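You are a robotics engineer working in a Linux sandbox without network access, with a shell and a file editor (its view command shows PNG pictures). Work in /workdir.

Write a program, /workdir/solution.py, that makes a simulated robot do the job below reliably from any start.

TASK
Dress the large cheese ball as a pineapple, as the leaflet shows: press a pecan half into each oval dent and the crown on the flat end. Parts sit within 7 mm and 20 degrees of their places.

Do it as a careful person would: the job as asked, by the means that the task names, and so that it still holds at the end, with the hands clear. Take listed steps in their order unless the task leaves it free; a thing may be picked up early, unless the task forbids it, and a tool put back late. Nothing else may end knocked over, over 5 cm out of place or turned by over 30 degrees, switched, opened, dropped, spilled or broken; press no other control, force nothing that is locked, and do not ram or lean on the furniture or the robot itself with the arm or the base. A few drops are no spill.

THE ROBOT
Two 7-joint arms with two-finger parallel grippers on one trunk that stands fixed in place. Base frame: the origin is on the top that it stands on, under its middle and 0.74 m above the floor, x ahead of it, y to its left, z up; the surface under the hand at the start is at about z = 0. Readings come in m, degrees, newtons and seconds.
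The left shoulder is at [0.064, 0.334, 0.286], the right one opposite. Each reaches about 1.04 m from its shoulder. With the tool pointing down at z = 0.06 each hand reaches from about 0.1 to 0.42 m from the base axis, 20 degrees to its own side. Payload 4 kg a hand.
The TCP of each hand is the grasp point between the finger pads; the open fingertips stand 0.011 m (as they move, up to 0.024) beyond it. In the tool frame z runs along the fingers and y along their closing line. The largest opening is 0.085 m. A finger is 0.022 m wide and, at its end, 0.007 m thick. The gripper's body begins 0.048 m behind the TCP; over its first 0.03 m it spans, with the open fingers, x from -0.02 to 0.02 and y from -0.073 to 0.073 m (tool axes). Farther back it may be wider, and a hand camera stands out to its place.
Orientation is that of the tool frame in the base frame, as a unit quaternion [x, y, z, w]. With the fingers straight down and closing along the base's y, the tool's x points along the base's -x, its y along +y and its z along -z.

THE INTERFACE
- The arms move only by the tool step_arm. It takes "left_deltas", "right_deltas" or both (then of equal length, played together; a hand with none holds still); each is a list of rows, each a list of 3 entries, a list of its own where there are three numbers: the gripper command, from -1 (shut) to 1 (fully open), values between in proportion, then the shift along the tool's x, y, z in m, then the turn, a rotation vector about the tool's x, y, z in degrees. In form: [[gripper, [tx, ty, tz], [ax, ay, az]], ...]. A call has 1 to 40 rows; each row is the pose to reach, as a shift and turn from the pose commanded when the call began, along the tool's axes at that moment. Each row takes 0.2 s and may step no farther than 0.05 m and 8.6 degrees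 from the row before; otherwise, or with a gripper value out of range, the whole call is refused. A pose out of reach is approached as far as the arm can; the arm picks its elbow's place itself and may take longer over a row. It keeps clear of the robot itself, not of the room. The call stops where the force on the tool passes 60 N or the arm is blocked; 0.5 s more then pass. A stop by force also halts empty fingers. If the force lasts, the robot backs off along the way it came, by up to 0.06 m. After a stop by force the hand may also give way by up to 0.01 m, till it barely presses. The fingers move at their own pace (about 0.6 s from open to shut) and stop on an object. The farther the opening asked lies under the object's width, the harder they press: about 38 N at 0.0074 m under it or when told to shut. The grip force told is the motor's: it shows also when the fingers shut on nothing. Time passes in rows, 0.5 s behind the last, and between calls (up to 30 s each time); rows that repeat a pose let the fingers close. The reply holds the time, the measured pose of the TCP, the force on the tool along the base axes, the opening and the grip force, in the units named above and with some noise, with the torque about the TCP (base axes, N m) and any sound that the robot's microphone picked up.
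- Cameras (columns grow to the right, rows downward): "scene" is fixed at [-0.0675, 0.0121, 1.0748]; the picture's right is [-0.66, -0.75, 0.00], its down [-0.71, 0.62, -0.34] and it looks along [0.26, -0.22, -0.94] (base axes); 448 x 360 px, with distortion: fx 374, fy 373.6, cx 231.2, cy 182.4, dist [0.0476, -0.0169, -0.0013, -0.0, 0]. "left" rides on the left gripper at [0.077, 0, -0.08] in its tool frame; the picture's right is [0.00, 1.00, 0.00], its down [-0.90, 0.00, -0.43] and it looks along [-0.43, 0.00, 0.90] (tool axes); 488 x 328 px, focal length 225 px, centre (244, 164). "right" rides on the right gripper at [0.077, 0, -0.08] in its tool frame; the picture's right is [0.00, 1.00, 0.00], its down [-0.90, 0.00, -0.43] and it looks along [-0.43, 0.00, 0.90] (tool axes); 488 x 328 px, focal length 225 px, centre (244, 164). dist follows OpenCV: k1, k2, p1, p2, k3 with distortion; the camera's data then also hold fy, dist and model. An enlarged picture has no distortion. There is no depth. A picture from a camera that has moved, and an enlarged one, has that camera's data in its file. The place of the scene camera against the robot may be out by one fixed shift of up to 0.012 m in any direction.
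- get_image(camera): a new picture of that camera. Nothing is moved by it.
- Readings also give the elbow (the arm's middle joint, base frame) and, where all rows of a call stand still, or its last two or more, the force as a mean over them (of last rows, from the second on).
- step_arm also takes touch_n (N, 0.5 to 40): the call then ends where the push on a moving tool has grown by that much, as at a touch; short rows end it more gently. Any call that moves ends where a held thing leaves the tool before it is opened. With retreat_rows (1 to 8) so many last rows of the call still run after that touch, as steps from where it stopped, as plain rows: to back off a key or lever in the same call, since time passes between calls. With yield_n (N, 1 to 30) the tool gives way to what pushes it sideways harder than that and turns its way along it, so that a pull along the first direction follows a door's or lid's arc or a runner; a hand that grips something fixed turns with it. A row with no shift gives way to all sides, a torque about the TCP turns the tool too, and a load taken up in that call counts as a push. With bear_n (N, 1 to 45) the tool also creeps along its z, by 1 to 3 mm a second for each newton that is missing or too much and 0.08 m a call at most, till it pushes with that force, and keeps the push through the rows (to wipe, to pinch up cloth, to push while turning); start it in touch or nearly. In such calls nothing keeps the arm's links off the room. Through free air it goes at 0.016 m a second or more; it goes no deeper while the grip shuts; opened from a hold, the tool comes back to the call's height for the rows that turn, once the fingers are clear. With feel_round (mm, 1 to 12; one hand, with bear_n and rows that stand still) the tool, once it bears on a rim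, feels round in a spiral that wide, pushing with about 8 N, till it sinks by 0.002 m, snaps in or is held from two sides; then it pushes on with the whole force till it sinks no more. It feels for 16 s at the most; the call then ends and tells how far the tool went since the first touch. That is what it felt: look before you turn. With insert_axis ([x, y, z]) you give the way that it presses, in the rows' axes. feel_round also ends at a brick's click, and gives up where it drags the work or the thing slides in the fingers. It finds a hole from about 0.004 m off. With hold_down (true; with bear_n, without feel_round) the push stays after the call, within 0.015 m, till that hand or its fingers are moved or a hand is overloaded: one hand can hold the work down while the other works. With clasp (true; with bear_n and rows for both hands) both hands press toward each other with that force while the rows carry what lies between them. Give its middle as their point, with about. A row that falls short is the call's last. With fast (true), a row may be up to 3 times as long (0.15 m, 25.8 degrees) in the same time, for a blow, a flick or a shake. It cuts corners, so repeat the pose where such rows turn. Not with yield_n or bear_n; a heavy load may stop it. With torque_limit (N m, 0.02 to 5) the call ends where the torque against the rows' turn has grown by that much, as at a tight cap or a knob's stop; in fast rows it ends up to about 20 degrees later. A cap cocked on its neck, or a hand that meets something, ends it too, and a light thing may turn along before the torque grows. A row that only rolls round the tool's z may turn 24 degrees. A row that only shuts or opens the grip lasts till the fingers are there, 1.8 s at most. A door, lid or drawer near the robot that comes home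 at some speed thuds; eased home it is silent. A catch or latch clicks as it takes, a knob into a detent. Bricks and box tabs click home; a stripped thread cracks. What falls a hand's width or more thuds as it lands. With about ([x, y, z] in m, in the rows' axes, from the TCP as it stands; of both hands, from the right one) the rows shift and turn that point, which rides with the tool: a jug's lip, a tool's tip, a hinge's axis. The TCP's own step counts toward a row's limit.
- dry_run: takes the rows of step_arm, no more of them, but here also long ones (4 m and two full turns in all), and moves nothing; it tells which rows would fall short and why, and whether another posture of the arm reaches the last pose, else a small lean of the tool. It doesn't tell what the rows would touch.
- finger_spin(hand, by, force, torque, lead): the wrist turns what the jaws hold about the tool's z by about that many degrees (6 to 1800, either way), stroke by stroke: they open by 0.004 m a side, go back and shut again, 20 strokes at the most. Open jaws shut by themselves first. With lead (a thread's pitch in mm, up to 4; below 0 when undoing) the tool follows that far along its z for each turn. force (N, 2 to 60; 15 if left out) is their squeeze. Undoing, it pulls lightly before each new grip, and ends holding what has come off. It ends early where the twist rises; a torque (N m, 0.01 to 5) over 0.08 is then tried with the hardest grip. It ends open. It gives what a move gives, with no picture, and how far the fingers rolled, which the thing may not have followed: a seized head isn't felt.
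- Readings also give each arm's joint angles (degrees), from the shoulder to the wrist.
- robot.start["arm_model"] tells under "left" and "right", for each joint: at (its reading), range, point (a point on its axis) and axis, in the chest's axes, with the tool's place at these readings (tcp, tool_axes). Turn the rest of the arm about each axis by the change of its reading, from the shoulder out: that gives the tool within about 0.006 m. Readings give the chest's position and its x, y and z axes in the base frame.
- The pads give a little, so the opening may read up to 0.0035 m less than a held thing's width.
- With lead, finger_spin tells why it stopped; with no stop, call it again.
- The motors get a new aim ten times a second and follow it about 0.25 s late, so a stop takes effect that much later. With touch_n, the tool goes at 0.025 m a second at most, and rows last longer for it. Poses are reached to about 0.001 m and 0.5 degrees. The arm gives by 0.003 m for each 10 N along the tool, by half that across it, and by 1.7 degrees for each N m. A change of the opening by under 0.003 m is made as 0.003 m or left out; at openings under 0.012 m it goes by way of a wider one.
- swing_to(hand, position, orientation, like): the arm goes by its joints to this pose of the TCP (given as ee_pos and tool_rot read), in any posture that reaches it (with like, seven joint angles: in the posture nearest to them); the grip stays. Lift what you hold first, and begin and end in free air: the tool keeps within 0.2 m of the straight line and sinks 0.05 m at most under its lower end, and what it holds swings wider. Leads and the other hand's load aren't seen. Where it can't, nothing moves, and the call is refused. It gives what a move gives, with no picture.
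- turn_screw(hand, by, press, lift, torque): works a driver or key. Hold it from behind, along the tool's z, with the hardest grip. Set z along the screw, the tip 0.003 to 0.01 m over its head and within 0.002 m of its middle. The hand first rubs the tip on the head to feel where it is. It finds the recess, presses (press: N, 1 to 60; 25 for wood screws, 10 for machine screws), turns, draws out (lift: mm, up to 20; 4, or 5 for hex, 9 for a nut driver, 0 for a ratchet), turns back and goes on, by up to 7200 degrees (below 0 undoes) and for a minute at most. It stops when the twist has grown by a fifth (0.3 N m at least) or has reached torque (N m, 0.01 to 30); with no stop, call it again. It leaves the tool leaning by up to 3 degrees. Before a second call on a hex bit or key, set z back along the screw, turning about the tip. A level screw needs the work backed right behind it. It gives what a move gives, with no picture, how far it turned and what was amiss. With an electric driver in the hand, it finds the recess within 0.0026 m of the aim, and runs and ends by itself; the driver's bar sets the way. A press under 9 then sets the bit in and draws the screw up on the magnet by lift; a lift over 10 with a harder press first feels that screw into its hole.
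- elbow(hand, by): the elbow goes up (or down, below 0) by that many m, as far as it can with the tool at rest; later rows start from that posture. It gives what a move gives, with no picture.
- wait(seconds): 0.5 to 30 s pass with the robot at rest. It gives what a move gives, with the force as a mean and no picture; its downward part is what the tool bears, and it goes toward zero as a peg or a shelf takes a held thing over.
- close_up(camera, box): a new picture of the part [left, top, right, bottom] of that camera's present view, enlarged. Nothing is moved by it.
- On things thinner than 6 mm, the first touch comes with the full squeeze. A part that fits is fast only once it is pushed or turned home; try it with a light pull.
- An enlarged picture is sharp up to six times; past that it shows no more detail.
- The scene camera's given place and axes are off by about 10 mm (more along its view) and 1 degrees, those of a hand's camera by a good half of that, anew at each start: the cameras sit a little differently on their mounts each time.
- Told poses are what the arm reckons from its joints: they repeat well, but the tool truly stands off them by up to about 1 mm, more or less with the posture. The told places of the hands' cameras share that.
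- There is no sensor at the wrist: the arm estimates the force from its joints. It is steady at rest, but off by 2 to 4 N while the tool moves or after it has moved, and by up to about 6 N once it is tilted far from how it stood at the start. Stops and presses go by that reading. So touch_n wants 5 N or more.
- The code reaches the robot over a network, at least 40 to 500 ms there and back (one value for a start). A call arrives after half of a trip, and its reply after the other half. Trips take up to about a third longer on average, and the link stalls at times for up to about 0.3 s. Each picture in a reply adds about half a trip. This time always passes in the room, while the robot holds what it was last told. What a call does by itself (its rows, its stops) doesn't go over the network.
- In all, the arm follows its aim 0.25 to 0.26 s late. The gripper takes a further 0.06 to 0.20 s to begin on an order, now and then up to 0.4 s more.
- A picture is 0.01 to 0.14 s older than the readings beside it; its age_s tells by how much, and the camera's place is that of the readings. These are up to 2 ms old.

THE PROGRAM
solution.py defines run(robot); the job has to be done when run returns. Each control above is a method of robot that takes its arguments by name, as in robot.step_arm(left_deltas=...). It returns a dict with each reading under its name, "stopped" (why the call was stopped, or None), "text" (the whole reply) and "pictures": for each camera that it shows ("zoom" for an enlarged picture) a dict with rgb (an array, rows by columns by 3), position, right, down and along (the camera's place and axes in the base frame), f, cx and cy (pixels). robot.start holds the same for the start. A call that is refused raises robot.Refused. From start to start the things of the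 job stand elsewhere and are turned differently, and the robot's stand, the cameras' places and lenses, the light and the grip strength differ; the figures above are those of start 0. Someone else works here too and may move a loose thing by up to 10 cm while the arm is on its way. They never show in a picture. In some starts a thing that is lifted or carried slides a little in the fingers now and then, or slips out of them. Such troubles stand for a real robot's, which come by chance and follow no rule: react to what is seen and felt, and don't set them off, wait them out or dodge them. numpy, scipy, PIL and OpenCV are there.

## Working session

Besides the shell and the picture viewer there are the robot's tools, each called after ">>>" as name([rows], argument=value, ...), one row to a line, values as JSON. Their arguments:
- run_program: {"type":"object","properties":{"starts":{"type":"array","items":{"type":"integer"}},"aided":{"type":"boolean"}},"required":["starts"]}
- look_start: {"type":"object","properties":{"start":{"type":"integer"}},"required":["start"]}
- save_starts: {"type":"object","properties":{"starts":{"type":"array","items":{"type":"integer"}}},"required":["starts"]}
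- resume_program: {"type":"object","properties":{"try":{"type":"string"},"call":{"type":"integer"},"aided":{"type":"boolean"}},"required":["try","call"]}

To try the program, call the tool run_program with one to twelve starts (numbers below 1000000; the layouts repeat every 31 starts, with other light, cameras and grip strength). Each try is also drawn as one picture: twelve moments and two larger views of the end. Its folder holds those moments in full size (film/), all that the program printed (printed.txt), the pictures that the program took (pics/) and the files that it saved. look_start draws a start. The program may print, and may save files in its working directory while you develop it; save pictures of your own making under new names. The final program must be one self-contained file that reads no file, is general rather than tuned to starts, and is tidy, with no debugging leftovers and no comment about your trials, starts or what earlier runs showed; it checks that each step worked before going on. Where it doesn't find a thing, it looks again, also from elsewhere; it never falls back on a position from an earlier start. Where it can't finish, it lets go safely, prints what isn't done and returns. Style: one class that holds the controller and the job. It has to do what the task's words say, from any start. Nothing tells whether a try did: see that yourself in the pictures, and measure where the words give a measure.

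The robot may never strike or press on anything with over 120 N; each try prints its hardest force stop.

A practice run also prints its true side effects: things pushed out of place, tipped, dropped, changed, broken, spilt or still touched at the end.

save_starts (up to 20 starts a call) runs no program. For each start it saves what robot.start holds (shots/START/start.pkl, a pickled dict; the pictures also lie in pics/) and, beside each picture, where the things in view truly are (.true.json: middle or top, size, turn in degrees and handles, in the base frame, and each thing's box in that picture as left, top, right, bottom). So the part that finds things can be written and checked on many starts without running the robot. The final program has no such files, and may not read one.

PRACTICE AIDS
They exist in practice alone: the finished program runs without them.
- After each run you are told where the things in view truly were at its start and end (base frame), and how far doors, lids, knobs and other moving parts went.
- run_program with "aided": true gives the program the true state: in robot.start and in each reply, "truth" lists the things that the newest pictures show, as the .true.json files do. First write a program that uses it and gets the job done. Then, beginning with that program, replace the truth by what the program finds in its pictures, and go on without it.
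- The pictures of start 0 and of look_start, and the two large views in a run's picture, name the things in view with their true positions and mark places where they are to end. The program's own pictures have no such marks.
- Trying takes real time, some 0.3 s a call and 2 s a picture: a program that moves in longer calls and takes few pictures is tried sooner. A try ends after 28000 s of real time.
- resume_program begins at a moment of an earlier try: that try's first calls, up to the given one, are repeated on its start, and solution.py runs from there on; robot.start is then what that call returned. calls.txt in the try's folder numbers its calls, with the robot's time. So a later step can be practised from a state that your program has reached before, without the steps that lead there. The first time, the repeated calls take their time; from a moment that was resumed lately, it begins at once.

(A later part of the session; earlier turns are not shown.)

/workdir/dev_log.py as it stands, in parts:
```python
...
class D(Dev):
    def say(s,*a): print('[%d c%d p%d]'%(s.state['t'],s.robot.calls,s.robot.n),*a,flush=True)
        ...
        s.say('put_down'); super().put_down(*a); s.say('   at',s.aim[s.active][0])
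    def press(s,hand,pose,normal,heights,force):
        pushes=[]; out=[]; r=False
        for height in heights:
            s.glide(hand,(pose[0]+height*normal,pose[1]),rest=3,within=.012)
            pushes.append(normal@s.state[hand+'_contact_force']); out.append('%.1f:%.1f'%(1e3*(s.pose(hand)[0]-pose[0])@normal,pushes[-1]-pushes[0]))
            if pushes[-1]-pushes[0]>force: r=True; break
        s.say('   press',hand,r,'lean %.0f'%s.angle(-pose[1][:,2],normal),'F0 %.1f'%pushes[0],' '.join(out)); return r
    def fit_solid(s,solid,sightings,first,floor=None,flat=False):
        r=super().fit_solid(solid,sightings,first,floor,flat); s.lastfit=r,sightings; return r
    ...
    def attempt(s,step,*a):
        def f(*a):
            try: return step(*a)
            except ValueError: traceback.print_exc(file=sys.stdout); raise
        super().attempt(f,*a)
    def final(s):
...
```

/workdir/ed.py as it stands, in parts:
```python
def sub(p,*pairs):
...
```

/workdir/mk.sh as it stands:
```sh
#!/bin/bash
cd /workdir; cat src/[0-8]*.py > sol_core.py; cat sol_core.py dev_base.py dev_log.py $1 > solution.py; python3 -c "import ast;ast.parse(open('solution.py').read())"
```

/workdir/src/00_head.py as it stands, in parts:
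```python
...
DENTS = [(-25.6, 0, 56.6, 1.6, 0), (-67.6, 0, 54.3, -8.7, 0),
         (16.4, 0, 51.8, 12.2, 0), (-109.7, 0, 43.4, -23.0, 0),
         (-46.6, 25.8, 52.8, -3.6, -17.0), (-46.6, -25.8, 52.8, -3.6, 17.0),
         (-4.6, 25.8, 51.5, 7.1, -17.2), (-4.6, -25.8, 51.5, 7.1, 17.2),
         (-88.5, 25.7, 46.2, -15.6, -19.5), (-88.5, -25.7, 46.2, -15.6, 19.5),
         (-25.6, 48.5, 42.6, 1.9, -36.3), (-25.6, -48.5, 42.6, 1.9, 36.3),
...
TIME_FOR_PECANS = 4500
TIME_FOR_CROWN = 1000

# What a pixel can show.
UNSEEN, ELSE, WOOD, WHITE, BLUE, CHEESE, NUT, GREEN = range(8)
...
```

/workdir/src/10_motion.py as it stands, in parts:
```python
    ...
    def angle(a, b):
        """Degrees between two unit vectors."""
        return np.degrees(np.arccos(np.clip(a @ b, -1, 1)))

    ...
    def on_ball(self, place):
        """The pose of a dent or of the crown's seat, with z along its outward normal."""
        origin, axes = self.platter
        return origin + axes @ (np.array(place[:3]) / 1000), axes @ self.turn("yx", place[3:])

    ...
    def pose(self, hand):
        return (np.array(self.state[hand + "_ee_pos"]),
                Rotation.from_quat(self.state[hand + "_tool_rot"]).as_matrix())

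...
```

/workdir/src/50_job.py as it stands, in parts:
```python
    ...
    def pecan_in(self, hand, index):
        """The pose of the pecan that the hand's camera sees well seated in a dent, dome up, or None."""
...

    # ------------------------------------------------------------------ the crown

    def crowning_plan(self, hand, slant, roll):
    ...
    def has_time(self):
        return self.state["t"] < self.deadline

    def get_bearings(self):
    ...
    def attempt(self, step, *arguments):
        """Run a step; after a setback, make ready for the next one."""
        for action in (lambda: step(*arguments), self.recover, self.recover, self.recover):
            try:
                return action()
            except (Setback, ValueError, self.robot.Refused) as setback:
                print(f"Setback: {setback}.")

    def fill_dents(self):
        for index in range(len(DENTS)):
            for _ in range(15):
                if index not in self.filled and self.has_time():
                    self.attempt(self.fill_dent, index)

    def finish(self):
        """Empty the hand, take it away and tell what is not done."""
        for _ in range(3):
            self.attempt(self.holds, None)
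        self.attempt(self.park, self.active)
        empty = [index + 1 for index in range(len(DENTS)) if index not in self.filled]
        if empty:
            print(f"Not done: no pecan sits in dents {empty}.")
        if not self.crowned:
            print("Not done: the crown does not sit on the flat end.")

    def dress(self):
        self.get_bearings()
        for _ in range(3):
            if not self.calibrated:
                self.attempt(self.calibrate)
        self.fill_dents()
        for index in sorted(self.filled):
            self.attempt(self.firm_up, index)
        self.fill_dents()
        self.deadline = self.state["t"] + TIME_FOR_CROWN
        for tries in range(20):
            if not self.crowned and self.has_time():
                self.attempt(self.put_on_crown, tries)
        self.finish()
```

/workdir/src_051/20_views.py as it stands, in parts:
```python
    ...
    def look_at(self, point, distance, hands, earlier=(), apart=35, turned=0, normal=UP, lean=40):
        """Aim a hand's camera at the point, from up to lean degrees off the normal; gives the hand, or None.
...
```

```bash
cd /workdir && cat ed.py && python3 - <<'E'
from ed import sub
sub('dev_log.py',(("    def press(s,hand,pose,normal,heights,force):","    def fit_solid(s,"),'''    rec=None
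    def glide(s,hand,*p,**k):
        super().glide(hand,*p,**k)
        if s.rec is not None: s.rec.append((s.pose(hand)[0],np.array(s.state[hand+'_contact_force'])))
    def press(s,hand,pose,normal,heights,force,lag=.006):
        s.rec=[]; r=None
        try: r=super().press(hand,pose,normal,heights,force,lag); return r
        finally:
            rec,s.rec=s.rec,None; F=np.array([f@normal for p,f in rec]); F0=np.median(F[:3]) if rec else 0
            s.say('   press',hand,r,'lean %.0f'%s.angle(-pose[1][:,2],normal),'F0 %.1f'%F0,' '.join('%.1f:%.1f'%(1e3*(p-pose[0])@normal,f-F0) for (p,_),f in list(zip(rec,F))[-7:]))
    def pecan_between_fingers(s,hand,index):
        r=super().pecan_between_fingers(hand,index); s.btw.append((r[:2]*1e3).round(1)); return r
    def lay_in(s,hand,index,tool,force):
        s.btw=[]; r=None
        try: r=super().lay_in(hand,index,tool,force); return r
        finally: s.say('   lay_in',index,r,*s.btw,'w',s.state[hand+'_grip_width'])
    def look_over(s): s.say('=== look_over'); super().look_over(); s.say('   filled',len(s.filled))
'''))
sub('src/50_job.py',("    # ------------------------------------------------------------------ the crown\n",'''    def look_over(self):
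        """Look at the seated pecans from both sides and from above, and go to those that seem out of place."""
        doubtful = set(self.filled)
        for side in (1, 0, -1):
            place, axes = self.on_ball((-45, 30 * side, 50, 0, -25 * side))
            hand = self.look_at(place, 0.2, self.hands, normal=axes[:, 2], lean=24)
            doubtful -= {index for index in doubtful
                         if hand and np.sign(DENTS[index][1]) == side and self.pecan_in(hand, index)}
        for index in sorted(doubtful):
            self.attempt(self.firm_up, index)

    # ------------------------------------------------------------------ the crown
'''),
(("    def finish(self):","        \"\"\"Empty the hand"),'''    def crown_ball(self):
        self.crowned, self.deadline = False, self.state["t"] + TIME_FOR_CROWN
        for tries in range(20):
            if not self.crowned and self.has_time():
                self.attempt(self.put_on_crown, tries)

    def finish(self):
'''),
(("        self.deadline = self.state[\"t\"] + TIME_FOR_CROWN\n        for tries in range(20):\n            if not self.crowned and self.has_time():\n                self.attempt(self.put_on_crown, tries)\n        self.finish()","        self.finish()"),"")
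) if False else None
E
grep -n "def sub" -A25 ed.py | head -40
```

```text
def sub(p,*pairs):
    s=open(p).read()
    for a,b in pairs:
        if isinstance(a,tuple):
            i=s.index(a[0]); j=s.index(a[1],i); s=s[:i]+b+s[j:]
        else:
            assert s.count(a)==1,(p,a,s.count(a)); s=s.replace(a,b)
    open(p,'w').write(s)
1:def sub(p,*pairs):
2-    s=open(p).read()
3-    for a,b in pairs:
4-        if isinstance(a,tuple):
5-            i=s.index(a[0]); j=s.index(a[1],i); s=s[:i]+b+s[j:]
6-        else:
7-            assert s.count(a)==1,(p,a,s.count(a)); s=s.replace(a,b)
8-    open(p,'w').write(s)
```

```bash
cd /workdir && python3 - <<'E'
from ed import sub
sub('src/50_job.py',("    # ------------------------------------------------------------------ the crown\n",'''    def look_over(self):
        """Look at the seated pecans from both sides and from above, and go to those that seem out of place."""
        doubtful = set(self.filled)
        for side in (1, 0, -1):
            place, axes = self.on_ball((-45, 30 * side, 50, 0, -25 * side))
            hand = self.look_at(place, 0.2, self.hands, normal=axes[:, 2], lean=24)
            doubtful -= {index for index in doubtful
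                         if hand and np.sign(DENTS[index][1]) == side and self.pecan_in(hand, index)}
        for index in sorted(doubtful):
            self.attempt(self.firm_up, index)
        return not doubtful

    # ------------------------------------------------------------------ the crown
'''),
("    def finish(self):\n",'''    def crown_ball(self):
        self.crowned, self.deadline = False, self.state["t"] + TIME_FOR_CROWN
        for tries in range(20):
            if not self.crowned and self.has_time():
                self.attempt(self.put_on_crown, tries)

    def finish(self):
'''),
(("        self.fill_dents()\n        self.deadline","\n        self.finish()"),'''        for _ in range(3):
            self.fill_dents()
            self.crown_ball()
            self.attempt(self.holds, None)
            self.deadline = self.state["t"] + TIME_FOR_REPAIRS
            if self.attempt(self.look_over):
                break'''),
('''        """Run a step; after a setback, make ready for the next one."""
        for action in (lambda: step(*arguments), self.recover, self.recover, self.recover):
            try:
                return action()
''','''        """Run a step and give its result; after a setback, make ready for the next one."""
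        for action in (lambda: step(*arguments), self.recover, self.recover, self.recover):
            try:
                return action()
'''))
sub('src/00_head.py',("TIME_FOR_CROWN = 1000\n","TIME_FOR_CROWN = 1000\nTIME_FOR_REPAIRS = 1500\n"))
sub('dev_log.py',("def look_over(s): s.say('=== look_over'); super().look_over(); s.say('   filled',len(s.filled))","def look_over(s): s.say('=== look_over'); r=super().look_over(); s.say('   filled',len(s.filled),r); return r"),
("        super().attempt(f,*a)","        return super().attempt(f,*a)"))
E
tail -28 src/50_job.py; cat > dev5.py <<'E'
def run(robot):
    so=sys.stdout; sys.stdout=open('log.txt','w'); t0=time.time(); d=D(robot); d.deadline=2400
    global TIME_FOR_CROWN, TIME_FOR_REPAIRS
    TIME_FOR_CROWN=600; TIME_FOR_REPAIRS=300
    try: d.dress()
    except Exception: traceback.print_exc(file=sys.stdout); traceback.print_exc(file=so)
    d.say('end real',time.time()-t0,'cpu',time.process_time()); f=d.final(); d.say('FINAL',f); sys.stdout.close(); sys.stdout=so
    print('filled',len(d.filled),'crowned',d.crowned,'t',d.state['t'],f)
E
./mk.sh dev5.py; python3 -m pyflakes sol_core.py 2>&1 | head; cat off.py | head -60; cat t3.py
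```

```text
    def finish(self):
        """Empty the hand, take it away and tell what is not done."""
        for _ in range(3):
            self.attempt(self.holds, None)
        self.attempt(self.park, self.active)
        empty = [index + 1 for index in range(len(DENTS)) if index not in self.filled]
        if empty:
            print(f"Not done: no pecan sits in dents {empty}.")
        if not self.crowned:
            print("Not done: the crown does not sit on the flat end.")

    def dress(self):
        self.get_bearings()
        for _ in range(3):
            if not self.calibrated:
                self.attempt(self.calibrate)
        self.fill_dents()
        for index in sorted(self.filled):
            self.attempt(self.firm_up, index)
        for _ in range(3):
            self.fill_dents()
            self.crown_ball()
            self.attempt(self.holds, None)
            self.deadline = self.state["t"] + TIME_FOR_REPAIRS
            if self.attempt(self.look_over):
                break
        self.finish()
python3.13: No module named pyflakes
from tools import *
import subprocess; subprocess.run('cat src/[0-8]*.py > sol_core.py',shell=True,cwd='/workdir')
from sol_core import *
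np.set_printoptions(suppress=True,precision=3,linewidth=170)
class Fake:
    def __init__(s,o): s.start=o
def mk(s):
    d=PineappleDresser(Fake(load(s))); return d
def tleaf(d,s):
    lf=[t for t in truth(s) if t['name']=='leaflet']
    if not lf: return None
    lf=lf[0]; Rl=d.turn('z',lf['yaw']+90); return (np.r_[lf['centre'][:2],0]-Rl[:,0]*.0925,Rl)
def tplat(d,s):
    b=[t for t in truth(s) if t['name']=='large cheese ball']
    return (np.r_[b[0]['centre'][:2],0],d.turn('z',b[0]['yaw'])) if b else None
def restore(run,n,d=None):
    o=vp(run,n); s=int(run.split('start')[1])%31; d=d or mk(s)
    d.wood=o['wood']; d.mount_error=o['mount']; d.platter=o['platter']; d.leaflet=o['leaflet']; d.filled=o['filled']; d.state=o['state']
    v=d.as_view(o['camera'],o['pic']); return d,v,o
from off import *
import sys
Ls=pickle.load(open('v/L.pkl','rb'))
for s in range(int(sys.argv[1]),31,2):
    d=mk(s); d.leaflet,d.platter=Ls[s]; out=[]
    for i in range(4,14):
        try: P=d.seating_plans(i)
        except Setback: out.append('%d:NONE'%i); continue
        p=min(P,key=lambda p:p['lean'])
        if p['lean'] or p['gap']<.012:
            z=-p['poses'][1][1][:,2]@d.on_ball(DENTS[i])[1]
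            out.append('%d:%s x%.0f y%.0f g%.0f'%(i,p['hand'][0],np.degrees(z[0]),np.degrees(z[1]),1e3*p['gap']))
    print(s,' | '.join(out),flush=True)
```

```bash
cd /workdir && grep -h "end real" runs/05*/log.txt runs/04*/log.txt 2>/dev/null | head -20; nproc; free -g; ls runs | tail -30; du -sh runs; df -h /workdir | tail -1
```

```text
[2997 c1671 p514] end real 2594.5872690677643 cpu 324.619603612
[3034 c1728 p444] end real 2944.632076740265 cpu 261.241309871
[2941 c1578 p527] end real 2500.306080341339 cpu 142.047778016
[3335 c2075 p630] end real 3115.6473858356476 cpu 166.715602789
2
               total        used        free      shared  buff/cache   available
Mem:               3           0           3           0           0           3
Swap:              0           0           0
044_start1
044_start2
044_start7
045_start0
045_start1
045_start3
045_start5
045_start7
045_start9
046_start0
046_start1
046_start12
046_start5
046_start7
046_start9
047_start7
048_start7
049_start7
050_start0
050_start1
050_start5
050_start7
050_start9
051_start0
051_start13
051_start2
051_start26
052_start1
052_start13
052_start26
6.9G	runs
/dev/vda        252G  8.3G   73G  11% /
```

```bash
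cd /workdir && cat > dev9.py <<'E'
class E(D):
    def fill_dents(s):
        for index in (4,10,11):
            for _ in range(6):
                if index not in s.filled and s.has_time(): s.attempt(s.fill_dent,index)
    def choose_pecan(s,index,hands):
        return super().choose_pecan(index,hands)
def run(robot):
    so=sys.stdout; sys.stdout=open('log.txt','w'); t0=time.time(); d=E(robot); d.deadline=600
    global TIME_FOR_CROWN, TIME_FOR_REPAIRS
    TIME_FOR_CROWN=350; TIME_FOR_REPAIRS=0
    try:
        d.get_bearings(); d.attempt(d.calibrate); d.fill_dents(); d.crown_ball(); d.attempt(d.holds,None); d.attempt(d.look_over); d.finish()
    except Exception: traceback.print_exc(file=sys.stdout); traceback.print_exc(file=so)
    d.say('end real',time.time()-t0,'cpu',time.process_time()); f=d.final(); d.say('FINAL',f); sys.stdout.close(); sys.stdout=so
    print('filled',len(d.filled),'crowned',d.crowned,'t',d.state['t'],f)
E
./mk.sh dev9.py
```

```text
(no output)
```

>>> run_program(starts=[21,26,13,5,25,28,4,10], aided=true)

```text
start 21: the program ran to its end; ended at 481 s after 260 calls; force stops 0; side effects: none; picture: runs/053_start21/film.png
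truly, at the start (base frame, m): large cheese ball middle [0.344, -0.152, 0.029], turned -93.0 degrees; pecan half middle [0.136, -0.121, 0.005], turned 143.0 degrees; pecan half middle [0.201, 0.128, 0.013], turned -120.0 degrees; pecan half middle [0.346, -0.417, 0.013], turned 97.0 degrees; pecan half middle [0.21, 0.289, 0.009], turned 98.0 degrees; pecan half middle [0.182, -0.355, 0.005], turned 32.0 degrees; pecan half middle [0.517, 0.121, 0.005], turned 15.0 degrees; pecan half middle [0.321, -0.55, 0.013], turned -21.0 degrees; pecan half middle [0.141, -0.181, 0.005], turned 26.0 degrees; pecan half middle [0.356, -0.5, 0.013], turned -132.0 degrees; pecan half middle [0.127, -0.051, 0.005], turned -85.0 degrees; pecan half middle [0.345, 0.328, 0.005], turned 147.0 degrees; pecan half middle [0.415, -0.393, 0.005], turned 166.0 degrees; pineapple crown middle [0.579, -0.482, 0.05], turned -143.0 degrees; leaflet middle [0.577, -0.193, 0.133], turned -89.0 degrees; pecan board middle [0.29, -0.48, 0.004], turned -90.0 degrees
truly, at the end (base frame, m): large cheese ball middle [0.349, -0.151, 0.029], turned -91.0 degrees; pecan half middle [0.136, -0.121, 0.005], turned 143.0 degrees; pecan half middle [0.124, -0.517, 0.005], turned -179.0 degrees; pecan half middle [0.201, 0.128, 0.013], turned -120.0 degrees; pecan half middle [0.346, -0.417, 0.013], turned 97.0 degrees; pecan half middle [0.459, -0.52, 0.005], turned 45.0 degrees; pecan half middle [0.182, -0.355, 0.005], turned 32.0 degrees; pecan half middle [0.297, -0.124, 0.045], turned 91.0 degrees; pecan half middle [0.4, -0.125, 0.046], turned 88.0 degrees; pecan half middle [0.141, -0.181, 0.005], turned 26.0 degrees; pecan half middle [0.356, -0.5, 0.013], turned -132.0 degrees; pecan half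 middle [0.127, -0.051, 0.005], turned -85.0 degrees; pecan half middle [0.244, -0.656, 0.005], turned 132.0 degrees; pecan half middle [0.376, -0.105, 0.058], turned 90.0 degrees; pecan half middle [0.415, -0.393, 0.005], turned 166.0 degrees; pineapple crown middle [0.343, -0.253, 0.051], turned 22.0 degrees
filled 3 crowned True t 480.6 34/1 34/1 68/1 71/1 1/0 35/3 34/1 35/0 44/4 69/7 2/0 2/1 36/5 42/8 crown (array([-0., -4., 48.]), 60)

start 26: the program ran to its end; ended at 436 s after 266 calls; force stops 0; side effects: none; picture: runs/053_start26/film.png
truly, at the start (base frame, m): large cheese ball middle [0.272, -0.049, 0.029], turned 15.0 degrees; pecan half middle [0.429, 0.201, 0.005], turned -79.0 degrees; pecan half middle [0.319, -0.409, 0.013], turned 9.0 degrees; pecan half middle [0.491, 0.134, 0.005], turned -170.0 degrees; pecan half middle [0.417, -0.319, 0.005], turned -128.0 degrees; pecan half middle [0.272, 0.152, 0.013], turned 162.0 degrees; pecan half middle [0.36, -0.453, 0.013], turned -143.0 degrees; pecan half middle [0.384, 0.209, 0.013], turned 77.0 degrees; pecan half middle [0.551, -0.328, 0.005], turned -126.0 degrees; pecan half middle [0.179, 0.318, 0.005], turned -51.0 degrees; pecan half middle [0.47, -0.373, 0.005], turned -158.0 degrees; pecan half middle [0.512, -0.131, 0.005], turned 149.0 degrees; pecan half middle [0.391, -0.233, 0.005], turned 161.0 degrees; pecan half middle [0.345, 0.251, 0.013], turned -126.0 degrees; pecan half middle [0.47, -0.48, 0.005], turned 70.0 degrees; pineapple crown middle [0.615, -0.425, 0.05], turned -8.0 degrees
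truly, at the end (base frame, m): large cheese ball middle [0.272, -0.049, 0.029], turned 15.0 degrees; pecan half middle [0.429, 0.201, 0.005], turned -79.0 degrees; pecan half middle [0.319, -0.409, 0.013], turned 9.0 degrees; pecan half middle [0.219, -0.035, 0.057], turned 16.0 degrees; pecan half middle [0.417, -0.319, 0.005], turned -128.0 degrees; pecan half middle [0.272, 0.152, 0.013], turned 162.0 degrees; pecan half middle [0.261, -0.107, 0.045], turned -163.0 degrees; pecan half middle [0.384, 0.209, 0.013], turned 77.0 degrees; pecan half middle [0.551, -0.328, 0.005], turned -126.0 degrees; pecan half middle [0.179, 0.318, 0.005], turned -51.0 degrees; pecan half middle [0.47, -0.373, 0.005], turned -158.0 degrees; pecan half middle [0.512, -0.131, 0.005], turned 149.0 degrees; pecan half middle [0.391, -0.233, 0.005], turned 161.0 degrees; pecan half middle [0.345, 0.251, 0.013], turned -126.0 degrees; pecan half middle [0.232, -0.006, 0.046], turned -166.0 degrees; pineapple crown middle [0.371, -0.021, 0.05], turned 130.0 degrees
filled 3 crowned True t 436.0 35/1 34/1 69/2 70/1 1/0 36/3 35/1 36/0 43/4 69/6 2/0 2/1 35/5 43/8 crown (array([ 1.,  1., 49.]), 60)

start 13: the program ran to its end; ended at 586 s after 321 calls; force stops 0; side effects: none; picture: runs/053_start13/film.png
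truly, at the start (base frame, m): large cheese ball middle [0.326, -0.184, 0.029], turned -145.0 degrees; pecan half middle [0.224, 0.013, 0.005], turned -96.0 degrees; pecan half middle [0.684, -0.318, 0.005], turned 87.0 degrees; pecan half middle [0.304, 0.079, 0.005], turned -12.0 degrees; pecan half middle [0.522, -0.351, 0.013], turned -60.0 degrees; pecan half middle [0.175, -0.012, 0.005], turned 11.0 degrees; pecan half middle [0.365, -0.397, 0.005], turned -118.0 degrees; pecan half middle [-0.098, 0.107, 0.005], turned 176.0 degrees; pecan half middle [0.415, -0.556, 0.005], turned 123.0 degrees; pecan half middle [0.269, 0.184, 0.005], turned -174.0 degrees; pecan half middle [0.336, -0.439, 0.005], turned -154.0 degrees; pecan half middle [0.055, -0.122, 0.005], turned -126.0 degrees; pecan half middle [0.453, -0.513, 0.005], turned -152.0 degrees; pecan half middle [0.042, 0.167, 0.013], turned -176.0 degrees; pecan half middle [0.597, -0.228, 0.005], turned -11.0 degrees; pineapple crown middle [0.679, -0.164, 0.05], turned 127.0 degrees
truly, at the end (base frame, m): large cheese ball middle [0.328, -0.183, 0.029], turned -144.0 degrees; pecan half middle [0.224, 0.013, 0.005], turned -96.0 degrees; pecan half middle [0.381, -0.21, 0.045], turned 35.0 degrees; pecan half middle [0.304, 0.079, 0.005], turned -12.0 degrees; pecan half middle [0.522, -0.351, 0.013], turned -60.0 degrees; pecan half middle [0.175, -0.012, 0.005], turned 11.0 degrees; pecan half middle [0.365, -0.397, 0.005], turned -118.0 degrees; pecan half middle [-0.098, 0.107, 0.005], turned 176.0 degrees; pecan half middle [0.384, -0.178, 0.057], turned -144.0 degrees; pecan half middle [0.269, 0.184, 0.005], turned -174.0 degrees; pecan half middle [0.336, -0.439, 0.005], turned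 -154.0 degrees; pecan half middle [0.055, -0.122, 0.005], turned -126.0 degrees; pecan half middle [0.297, -0.098, 0.015], turned 35.0 degrees; pecan half middle [0.042, 0.167, 0.013], turned -176.0 degrees; pecan half middle [0.597, -0.228, 0.005], turned -11.0 degrees; pineapple crown middle [0.245, -0.242, 0.051], turned -64.0 degrees
filled 2 crowned True t 585.4 37/0 35/0 70/1 70/0 2/1 56/1 36/1 71/2 42/5 70/5 3/0 48/2 33/6 63/5 crown (array([-0., -1., 48.]), 60)

start 5: the program ran to its end; ended at 374 s after 232 calls; force stops 0; side effects: none; picture: runs/053_start5/film.png
truly, at the start (base frame, m): large cheese ball middle [0.191, 0.047, 0.029], turned -88.0 degrees; pecan half middle [0.397, 0.115, 0.005], turned 16.0 degrees; pecan half middle [0.275, -0.314, 0.013], turned 171.0 degrees; pecan half middle [0.317, 0.323, 0.013], turned -179.0 degrees; pecan half middle [0.315, -0.233, 0.009], turned 11.0 degrees; pecan half middle [0.27, 0.48, 0.013], turned 152.0 degrees; pecan half middle [0.374, -0.342, 0.005], turned 9.0 degrees; pecan half middle [0.398, 0.067, 0.005], turned -23.0 degrees; pecan half middle [0.357, -0.045, 0.005], turned -118.0 degrees; pecan half middle [0.233, 0.443, 0.013], turned 178.0 degrees; pecan half middle [0.395, -0.11, 0.005], turned 6.0 degrees; pecan half middle [0.348, 0.18, 0.005], turned -99.0 degrees; pecan half middle [0.174, -0.291, 0.013], turned 14.0 degrees; pecan half middle [0.315, 0.438, 0.013], turned 1.0 degrees; pecan half middle [0.382, -0.226, 0.005], turned 88.0 degrees; pineapple crown middle [0.265, -0.459, 0.05], turned 65.0 degrees
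truly, at the end (base frame, m): large cheese ball middle [0.192, 0.047, 0.029], turned -89.0 degrees; pecan half middle [0.397, 0.115, 0.005], turned 16.0 degrees; pecan half middle [0.275, -0.314, 0.013], turned 171.0 degrees; pecan half middle [0.317, 0.323, 0.013], turned -179.0 degrees; pecan half middle [0.42, 0.28, 0.005], turned 90.0 degrees; pecan half middle [0.218, 0.095, 0.057], turned -88.0 degrees; pecan half middle [0.374, -0.342, 0.005], turned 9.0 degrees; pecan half middle [0.398, 0.067, 0.005], turned -23.0 degrees; pecan half middle [0.357, -0.045, 0.005], turned -118.0 degrees; pecan half middle [0.233, 0.443, 0.013], turned 178.0 degrees; pecan half middle [0.395, -0.11, 0.005], turned 6.0 degrees; pecan half middle [0.348, 0.18, 0.005], turned -99.0 degrees; pecan half middle [0.174, -0.291, 0.013], turned 14.0 degrees; pecan half middle [0.279, 0.078, 0.015], turned -77.0 degrees; pecan half middle [0.382, -0.226, 0.005], turned 88.0 degrees; pineapple crown middle [0.195, -0.054, 0.052], turned 63.0 degrees
filled 1 crowned True t 374.3 35/1 34/1 70/1 70/1 1/0 54/2 44/3 69/1 43/4 69/6 35/2 82/0 35/5 82/7 crown (array([-1.,  1., 48.]), 60)

start 25: the program ran to its end; ended at 342 s after 207 calls; force stops 0; side effects: none; picture: runs/053_start25/film.png
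truly, at the start (base frame, m): large cheese ball middle [0.3, -0.149, 0.029], turned -99.0 degrees; pecan half middle [0.282, 0.09, 0.013], turned 87.0 degrees; pecan half middle [0.339, 0.097, 0.013], turned 58.0 degrees; pecan half middle [0.454, -0.268, 0.005], turned 102.0 degrees; pecan half middle [0.412, 0.078, 0.005], turned -16.0 degrees; pecan half middle [0.444, -0.479, 0.005], turned -114.0 degrees; pecan half middle [0.074, -0.109, 0.005], turned 40.0 degrees; pecan half middle [0.456, -0.405, 0.005], turned 4.0 degrees; pecan half middle [0.271, 0.314, 0.005], turned 133.0 degrees; pecan half middle [0.339, -0.37, 0.005], turned -172.0 degrees; pecan half middle [0.469, 0.154, 0.005], turned 63.0 degrees; pecan half middle [0.285, -0.5, 0.013], turned -57.0 degrees; pecan half middle [0.134, 0.25, 0.005], turned -79.0 degrees; pecan half middle [0.499, -0.577, 0.005], turned 95.0 degrees; pineapple crown middle [0.531, -0.436, 0.05], turned -137.0 degrees; leaflet middle [0.586, -0.16, 0.133], turned -90.0 degrees
truly, at the end (base frame, m): large cheese ball middle [0.298, -0.146, 0.029], turned -100.0 degrees; pecan half middle [0.282, 0.09, 0.013], turned 87.0 degrees; pecan half middle [0.203, -0.582, 0.005], turned -68.0 degrees; pecan half middle [0.339, 0.097, 0.013], turned 58.0 degrees; pecan half middle [0.454, -0.268, 0.005], turned 102.0 degrees; pecan half middle [0.251, -0.113, 0.045], turned -99.0 degrees; pecan half middle [0.444, -0.479, 0.005], turned -114.0 degrees; pecan half middle [0.074, -0.109, 0.005], turned 40.0 degrees; pecan half middle [0.456, -0.405, 0.005], turned 4.0 degrees; pecan half middle [0.271, 0.314, 0.005], turned 133.0 degrees; pecan half middle [0.339, -0.37, 0.005], turned -172.0 degrees; pecan half middle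 [0.334, -0.103, 0.057], turned 81.0 degrees; pecan half middle [0.285, -0.5, 0.013], turned -57.0 degrees; pecan half middle [0.134, 0.25, 0.005], turned -79.0 degrees; pecan half middle [0.354, -0.129, 0.045], turned 80.0 degrees; pineapple crown middle [0.287, -0.249, 0.05], turned -164.0 degrees
filled 3 crowned True t 342.2 37/1 34/1 68/1 69/1 2/0 36/2 35/2 34/1 42/4 69/6 2/1 2/0 34/5 44/7 crown (array([ 1.,  7., 49.]), 60)

start 28: the program ran to its end; ended at 648 s after 342 calls; force stops 0; side effects: none; picture: runs/053_start28/film.png
truly, at the start (base frame, m): large cheese ball middle [0.302, -0.063, 0.029], turned 94.0 degrees; pecan half middle [0.388, 0.444, 0.005], turned 170.0 degrees; pecan half middle [0.332, -0.522, 0.005], turned -15.0 degrees; pecan half middle [0.182, 0.203, 0.013], turned -87.0 degrees; pecan half middle [0.29, -0.28, 0.009], turned -179.0 degrees; pecan half middle [0.235, 0.326, 0.013], turned 170.0 degrees; pecan half middle [0.344, -0.399, 0.013], turned 76.0 degrees; pecan half middle [0.325, 0.31, 0.013], turned -61.0 degrees; pecan half middle [0.447, -0.099, 0.005], turned 72.0 degrees; pecan half middle [0.45, 0.118, 0.005], turned -115.0 degrees; pecan half middle [0.24, -0.429, 0.013], turned -136.0 degrees; pecan half middle [0.197, 0.154, 0.009], turned 95.0 degrees; pecan half middle [0.118, -0.194, 0.005], turned -78.0 degrees; pecan half middle [0.392, 0.278, 0.005], turned -100.0 degrees; pecan half middle [0.432, -0.285, 0.005], turned -47.0 degrees; pineapple crown middle [0.428, -0.353, 0.05], turned -11.0 degrees
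truly, at the end (base frame, m): large cheese ball middle [0.301, -0.065, 0.029], turned 96.0 degrees; pecan half middle [0.217, -0.105, 0.015], turned 103.0 degrees; pecan half middle [0.332, -0.522, 0.005], turned -15.0 degrees; pecan half middle [0.182, 0.203, 0.013], turned -87.0 degrees; pecan half middle [0.29, -0.28, 0.009], turned -179.0 degrees; pecan half middle [0.235, 0.326, 0.013], turned 170.0 degrees; pecan half middle [0.344, -0.399, 0.013], turned 76.0 degrees; pecan half middle [0.39, -0.08, 0.015], turned -73.0 degrees; pecan half middle [0.447, -0.099, 0.005], turned 72.0 degrees; pecan half middle [0.45, 0.118, 0.005], turned -115.0 degrees; pecan half middle [0.24, -0.429, 0.013], turned -136.0 degrees; pecan half middle [0.276, -0.117, 0.056], turned 97.0 degrees; pecan half middle [0.118, -0.194, 0.005], turned -78.0 degrees; pecan half middle [0.392, 0.278, 0.005], turned -100.0 degrees; pecan half middle [0.432, -0.285, 0.005], turned -47.0 degrees; pineapple crown middle [0.293, 0.036, 0.052], turned -10.0 degrees
filled 1 crowned True t 647.5 39/1 36/1 73/1 70/1 4/0 57/2 45/3 73/1 41/4 71/6 33/2 48/10 31/5 63/17 crown (array([-1., -3., 48.]), 60)

start 4: the program ran to its end; ended at 643 s after 277 calls; force stops 0; side effects: none; picture: runs/053_start4/film.png
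truly, at the start (base frame, m): large cheese ball middle [0.342, -0.123, 0.029], turned -47.0 degrees; pecan half middle [0.225, 0.085, 0.005], turned 131.0 degrees; pecan half middle [0.713, -0.087, 0.005], turned 35.0 degrees; pecan half middle [0.096, 0.058, 0.013], turned -114.0 degrees; pecan half middle [0.504, -0.332, 0.013], turned 100.0 degrees; pecan half middle [0.195, 0.04, 0.005], turned -127.0 degrees; pecan half middle [0.565, -0.264, 0.013], turned -6.0 degrees; pecan half middle [0.165, 0.153, 0.013], turned -135.0 degrees; pecan half middle [0.45, -0.437, 0.005], turned -66.0 degrees; pecan half middle [0.006, 0.192, 0.01], turned -88.0 degrees; pecan half middle [0.589, -0.538, 0.005], turned -128.0 degrees; pecan half middle [0.054, 0.212, 0.013], turned 128.0 degrees; pecan half middle [0.309, -0.297, 0.005], turned -33.0 degrees; pecan half middle [0.407, 0.032, 0.005], turned -28.0 degrees; pecan half middle [0.565, -0.119, 0.005], turned -38.0 degrees; pineapple crown middle [0.682, -0.275, 0.05], turned -26.0 degrees
truly, at the end (base frame, m): large cheese ball middle [0.342, -0.122, 0.029], turned -47.0 degrees; pecan half middle [0.225, 0.085, 0.005], turned 131.0 degrees; pecan half middle [0.713, -0.087, 0.005], turned 35.0 degrees; pecan half middle [0.096, 0.058, 0.013], turned -114.0 degrees; pecan half middle [0.504, -0.332, 0.013], turned 100.0 degrees; pecan half middle [0.195, 0.04, 0.005], turned -127.0 degrees; pecan half middle [0.565, -0.264, 0.013], turned -6.0 degrees; pecan half middle [0.328, -0.069, 0.057], turned 134.0 degrees; pecan half middle [0.45, -0.437, 0.005], turned -66.0 degrees; pecan half middle [0.208, -0.175, 0.005], turned 46.0 degrees; pecan half middle [0.361, -0.067, 0.045], turned -47.0 degrees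; pecan half middle [0.054, 0.212, 0.013], turned 128.0 degrees; pecan half middle [0.309, -0.297, 0.005], turned -33.0 degrees; pecan half middle [0.407, 0.033, 0.005], turned -30.0 degrees; pecan half middle [0.565, -0.119, 0.005], turned -38.0 degrees; pineapple crown middle [0.413, -0.196, 0.05], turned 85.0 degrees
filled 2 crowned True t 642.4 35/1 33/1 69/0 69/1 2/0 53/2 35/2 69/1 42/4 68/6 2/1 81/0 35/5 81/7 crown (array([ 1.,  1., 48.]), 60)

start 10: the program ran to its end; ended at 498 s after 285 calls; force stops 0; side effects: none; picture: runs/053_start10/film.png
truly, at the start (base frame, m): large cheese ball middle [0.361, -0.084, 0.029], turned -46.0 degrees; pecan half middle [0.708, -0.132, 0.005], turned 125.0 degrees; pecan half middle [0.284, -0.23, 0.005], turned -95.0 degrees; pecan half middle [0.321, -0.49, 0.005], turned 110.0 degrees; pecan half middle [0.277, 0.179, 0.005], turned -38.0 degrees; pecan half middle [0.37, -0.469, 0.005], turned 127.0 degrees; pecan half middle [0.13, -0.156, 0.005], turned 63.0 degrees; pecan half middle [0.612, -0.461, 0.009], turned 50.0 degrees; pecan half middle [0.082, -0.04, 0.005], turned 146.0 degrees; pecan half middle [0.731, -0.286, 0.005], turned -161.0 degrees; pecan half middle [0.05, 0.181, 0.013], turned 160.0 degrees; pecan half middle [0.594, -0.308, 0.013], turned -15.0 degrees; pecan half middle [0.15, 0.032, 0.013], turned -5.0 degrees; pecan half middle [0.236, -0.37, 0.005], turned -71.0 degrees; pineapple crown middle [0.617, -0.234, 0.05], turned -167.0 degrees; leaflet middle [0.524, 0.064, 0.133], turned -46.0 degrees
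truly, at the end (base frame, m): large cheese ball middle [0.361, -0.084, 0.029], turned -46.0 degrees; pecan half middle [0.708, -0.132, 0.005], turned 125.0 degrees; pecan half middle [0.379, -0.028, 0.046], turned 132.0 degrees; pecan half middle [0.321, -0.49, 0.005], turned 110.0 degrees; pecan half middle [0.277, 0.179, 0.005], turned -38.0 degrees; pecan half middle [0.37, -0.469, 0.005], turned 127.0 degrees; pecan half middle [0.134, -0.16, 0.005], turned 64.0 degrees; pecan half middle [0.612, -0.461, 0.009], turned 50.0 degrees; pecan half middle [0.082, -0.04, 0.005], turned 146.0 degrees; pecan half middle [0.731, -0.286, 0.005], turned -161.0 degrees; pecan half middle [0.05, 0.181, 0.013], turned 160.0 degrees; pecan half middle [0.594, -0.308, 0.013], turned -15.0 degrees; pecan half middle [0.345, -0.03, 0.057], turned 134.0 degrees; pecan half middle [0.261, -0.2, 0.005], turned 45.0 degrees; pineapple crown middle [0.43, -0.16, 0.049], turned 152.0 degrees
filled 2 crowned True t 497.4 36/0 32/0 69/2 67/0 3/1 53/1 36/0 70/2 40/5 67/5 2/1 82/1 34/6 81/6 crown (array([ 2., -3., 48.]), 60)
```

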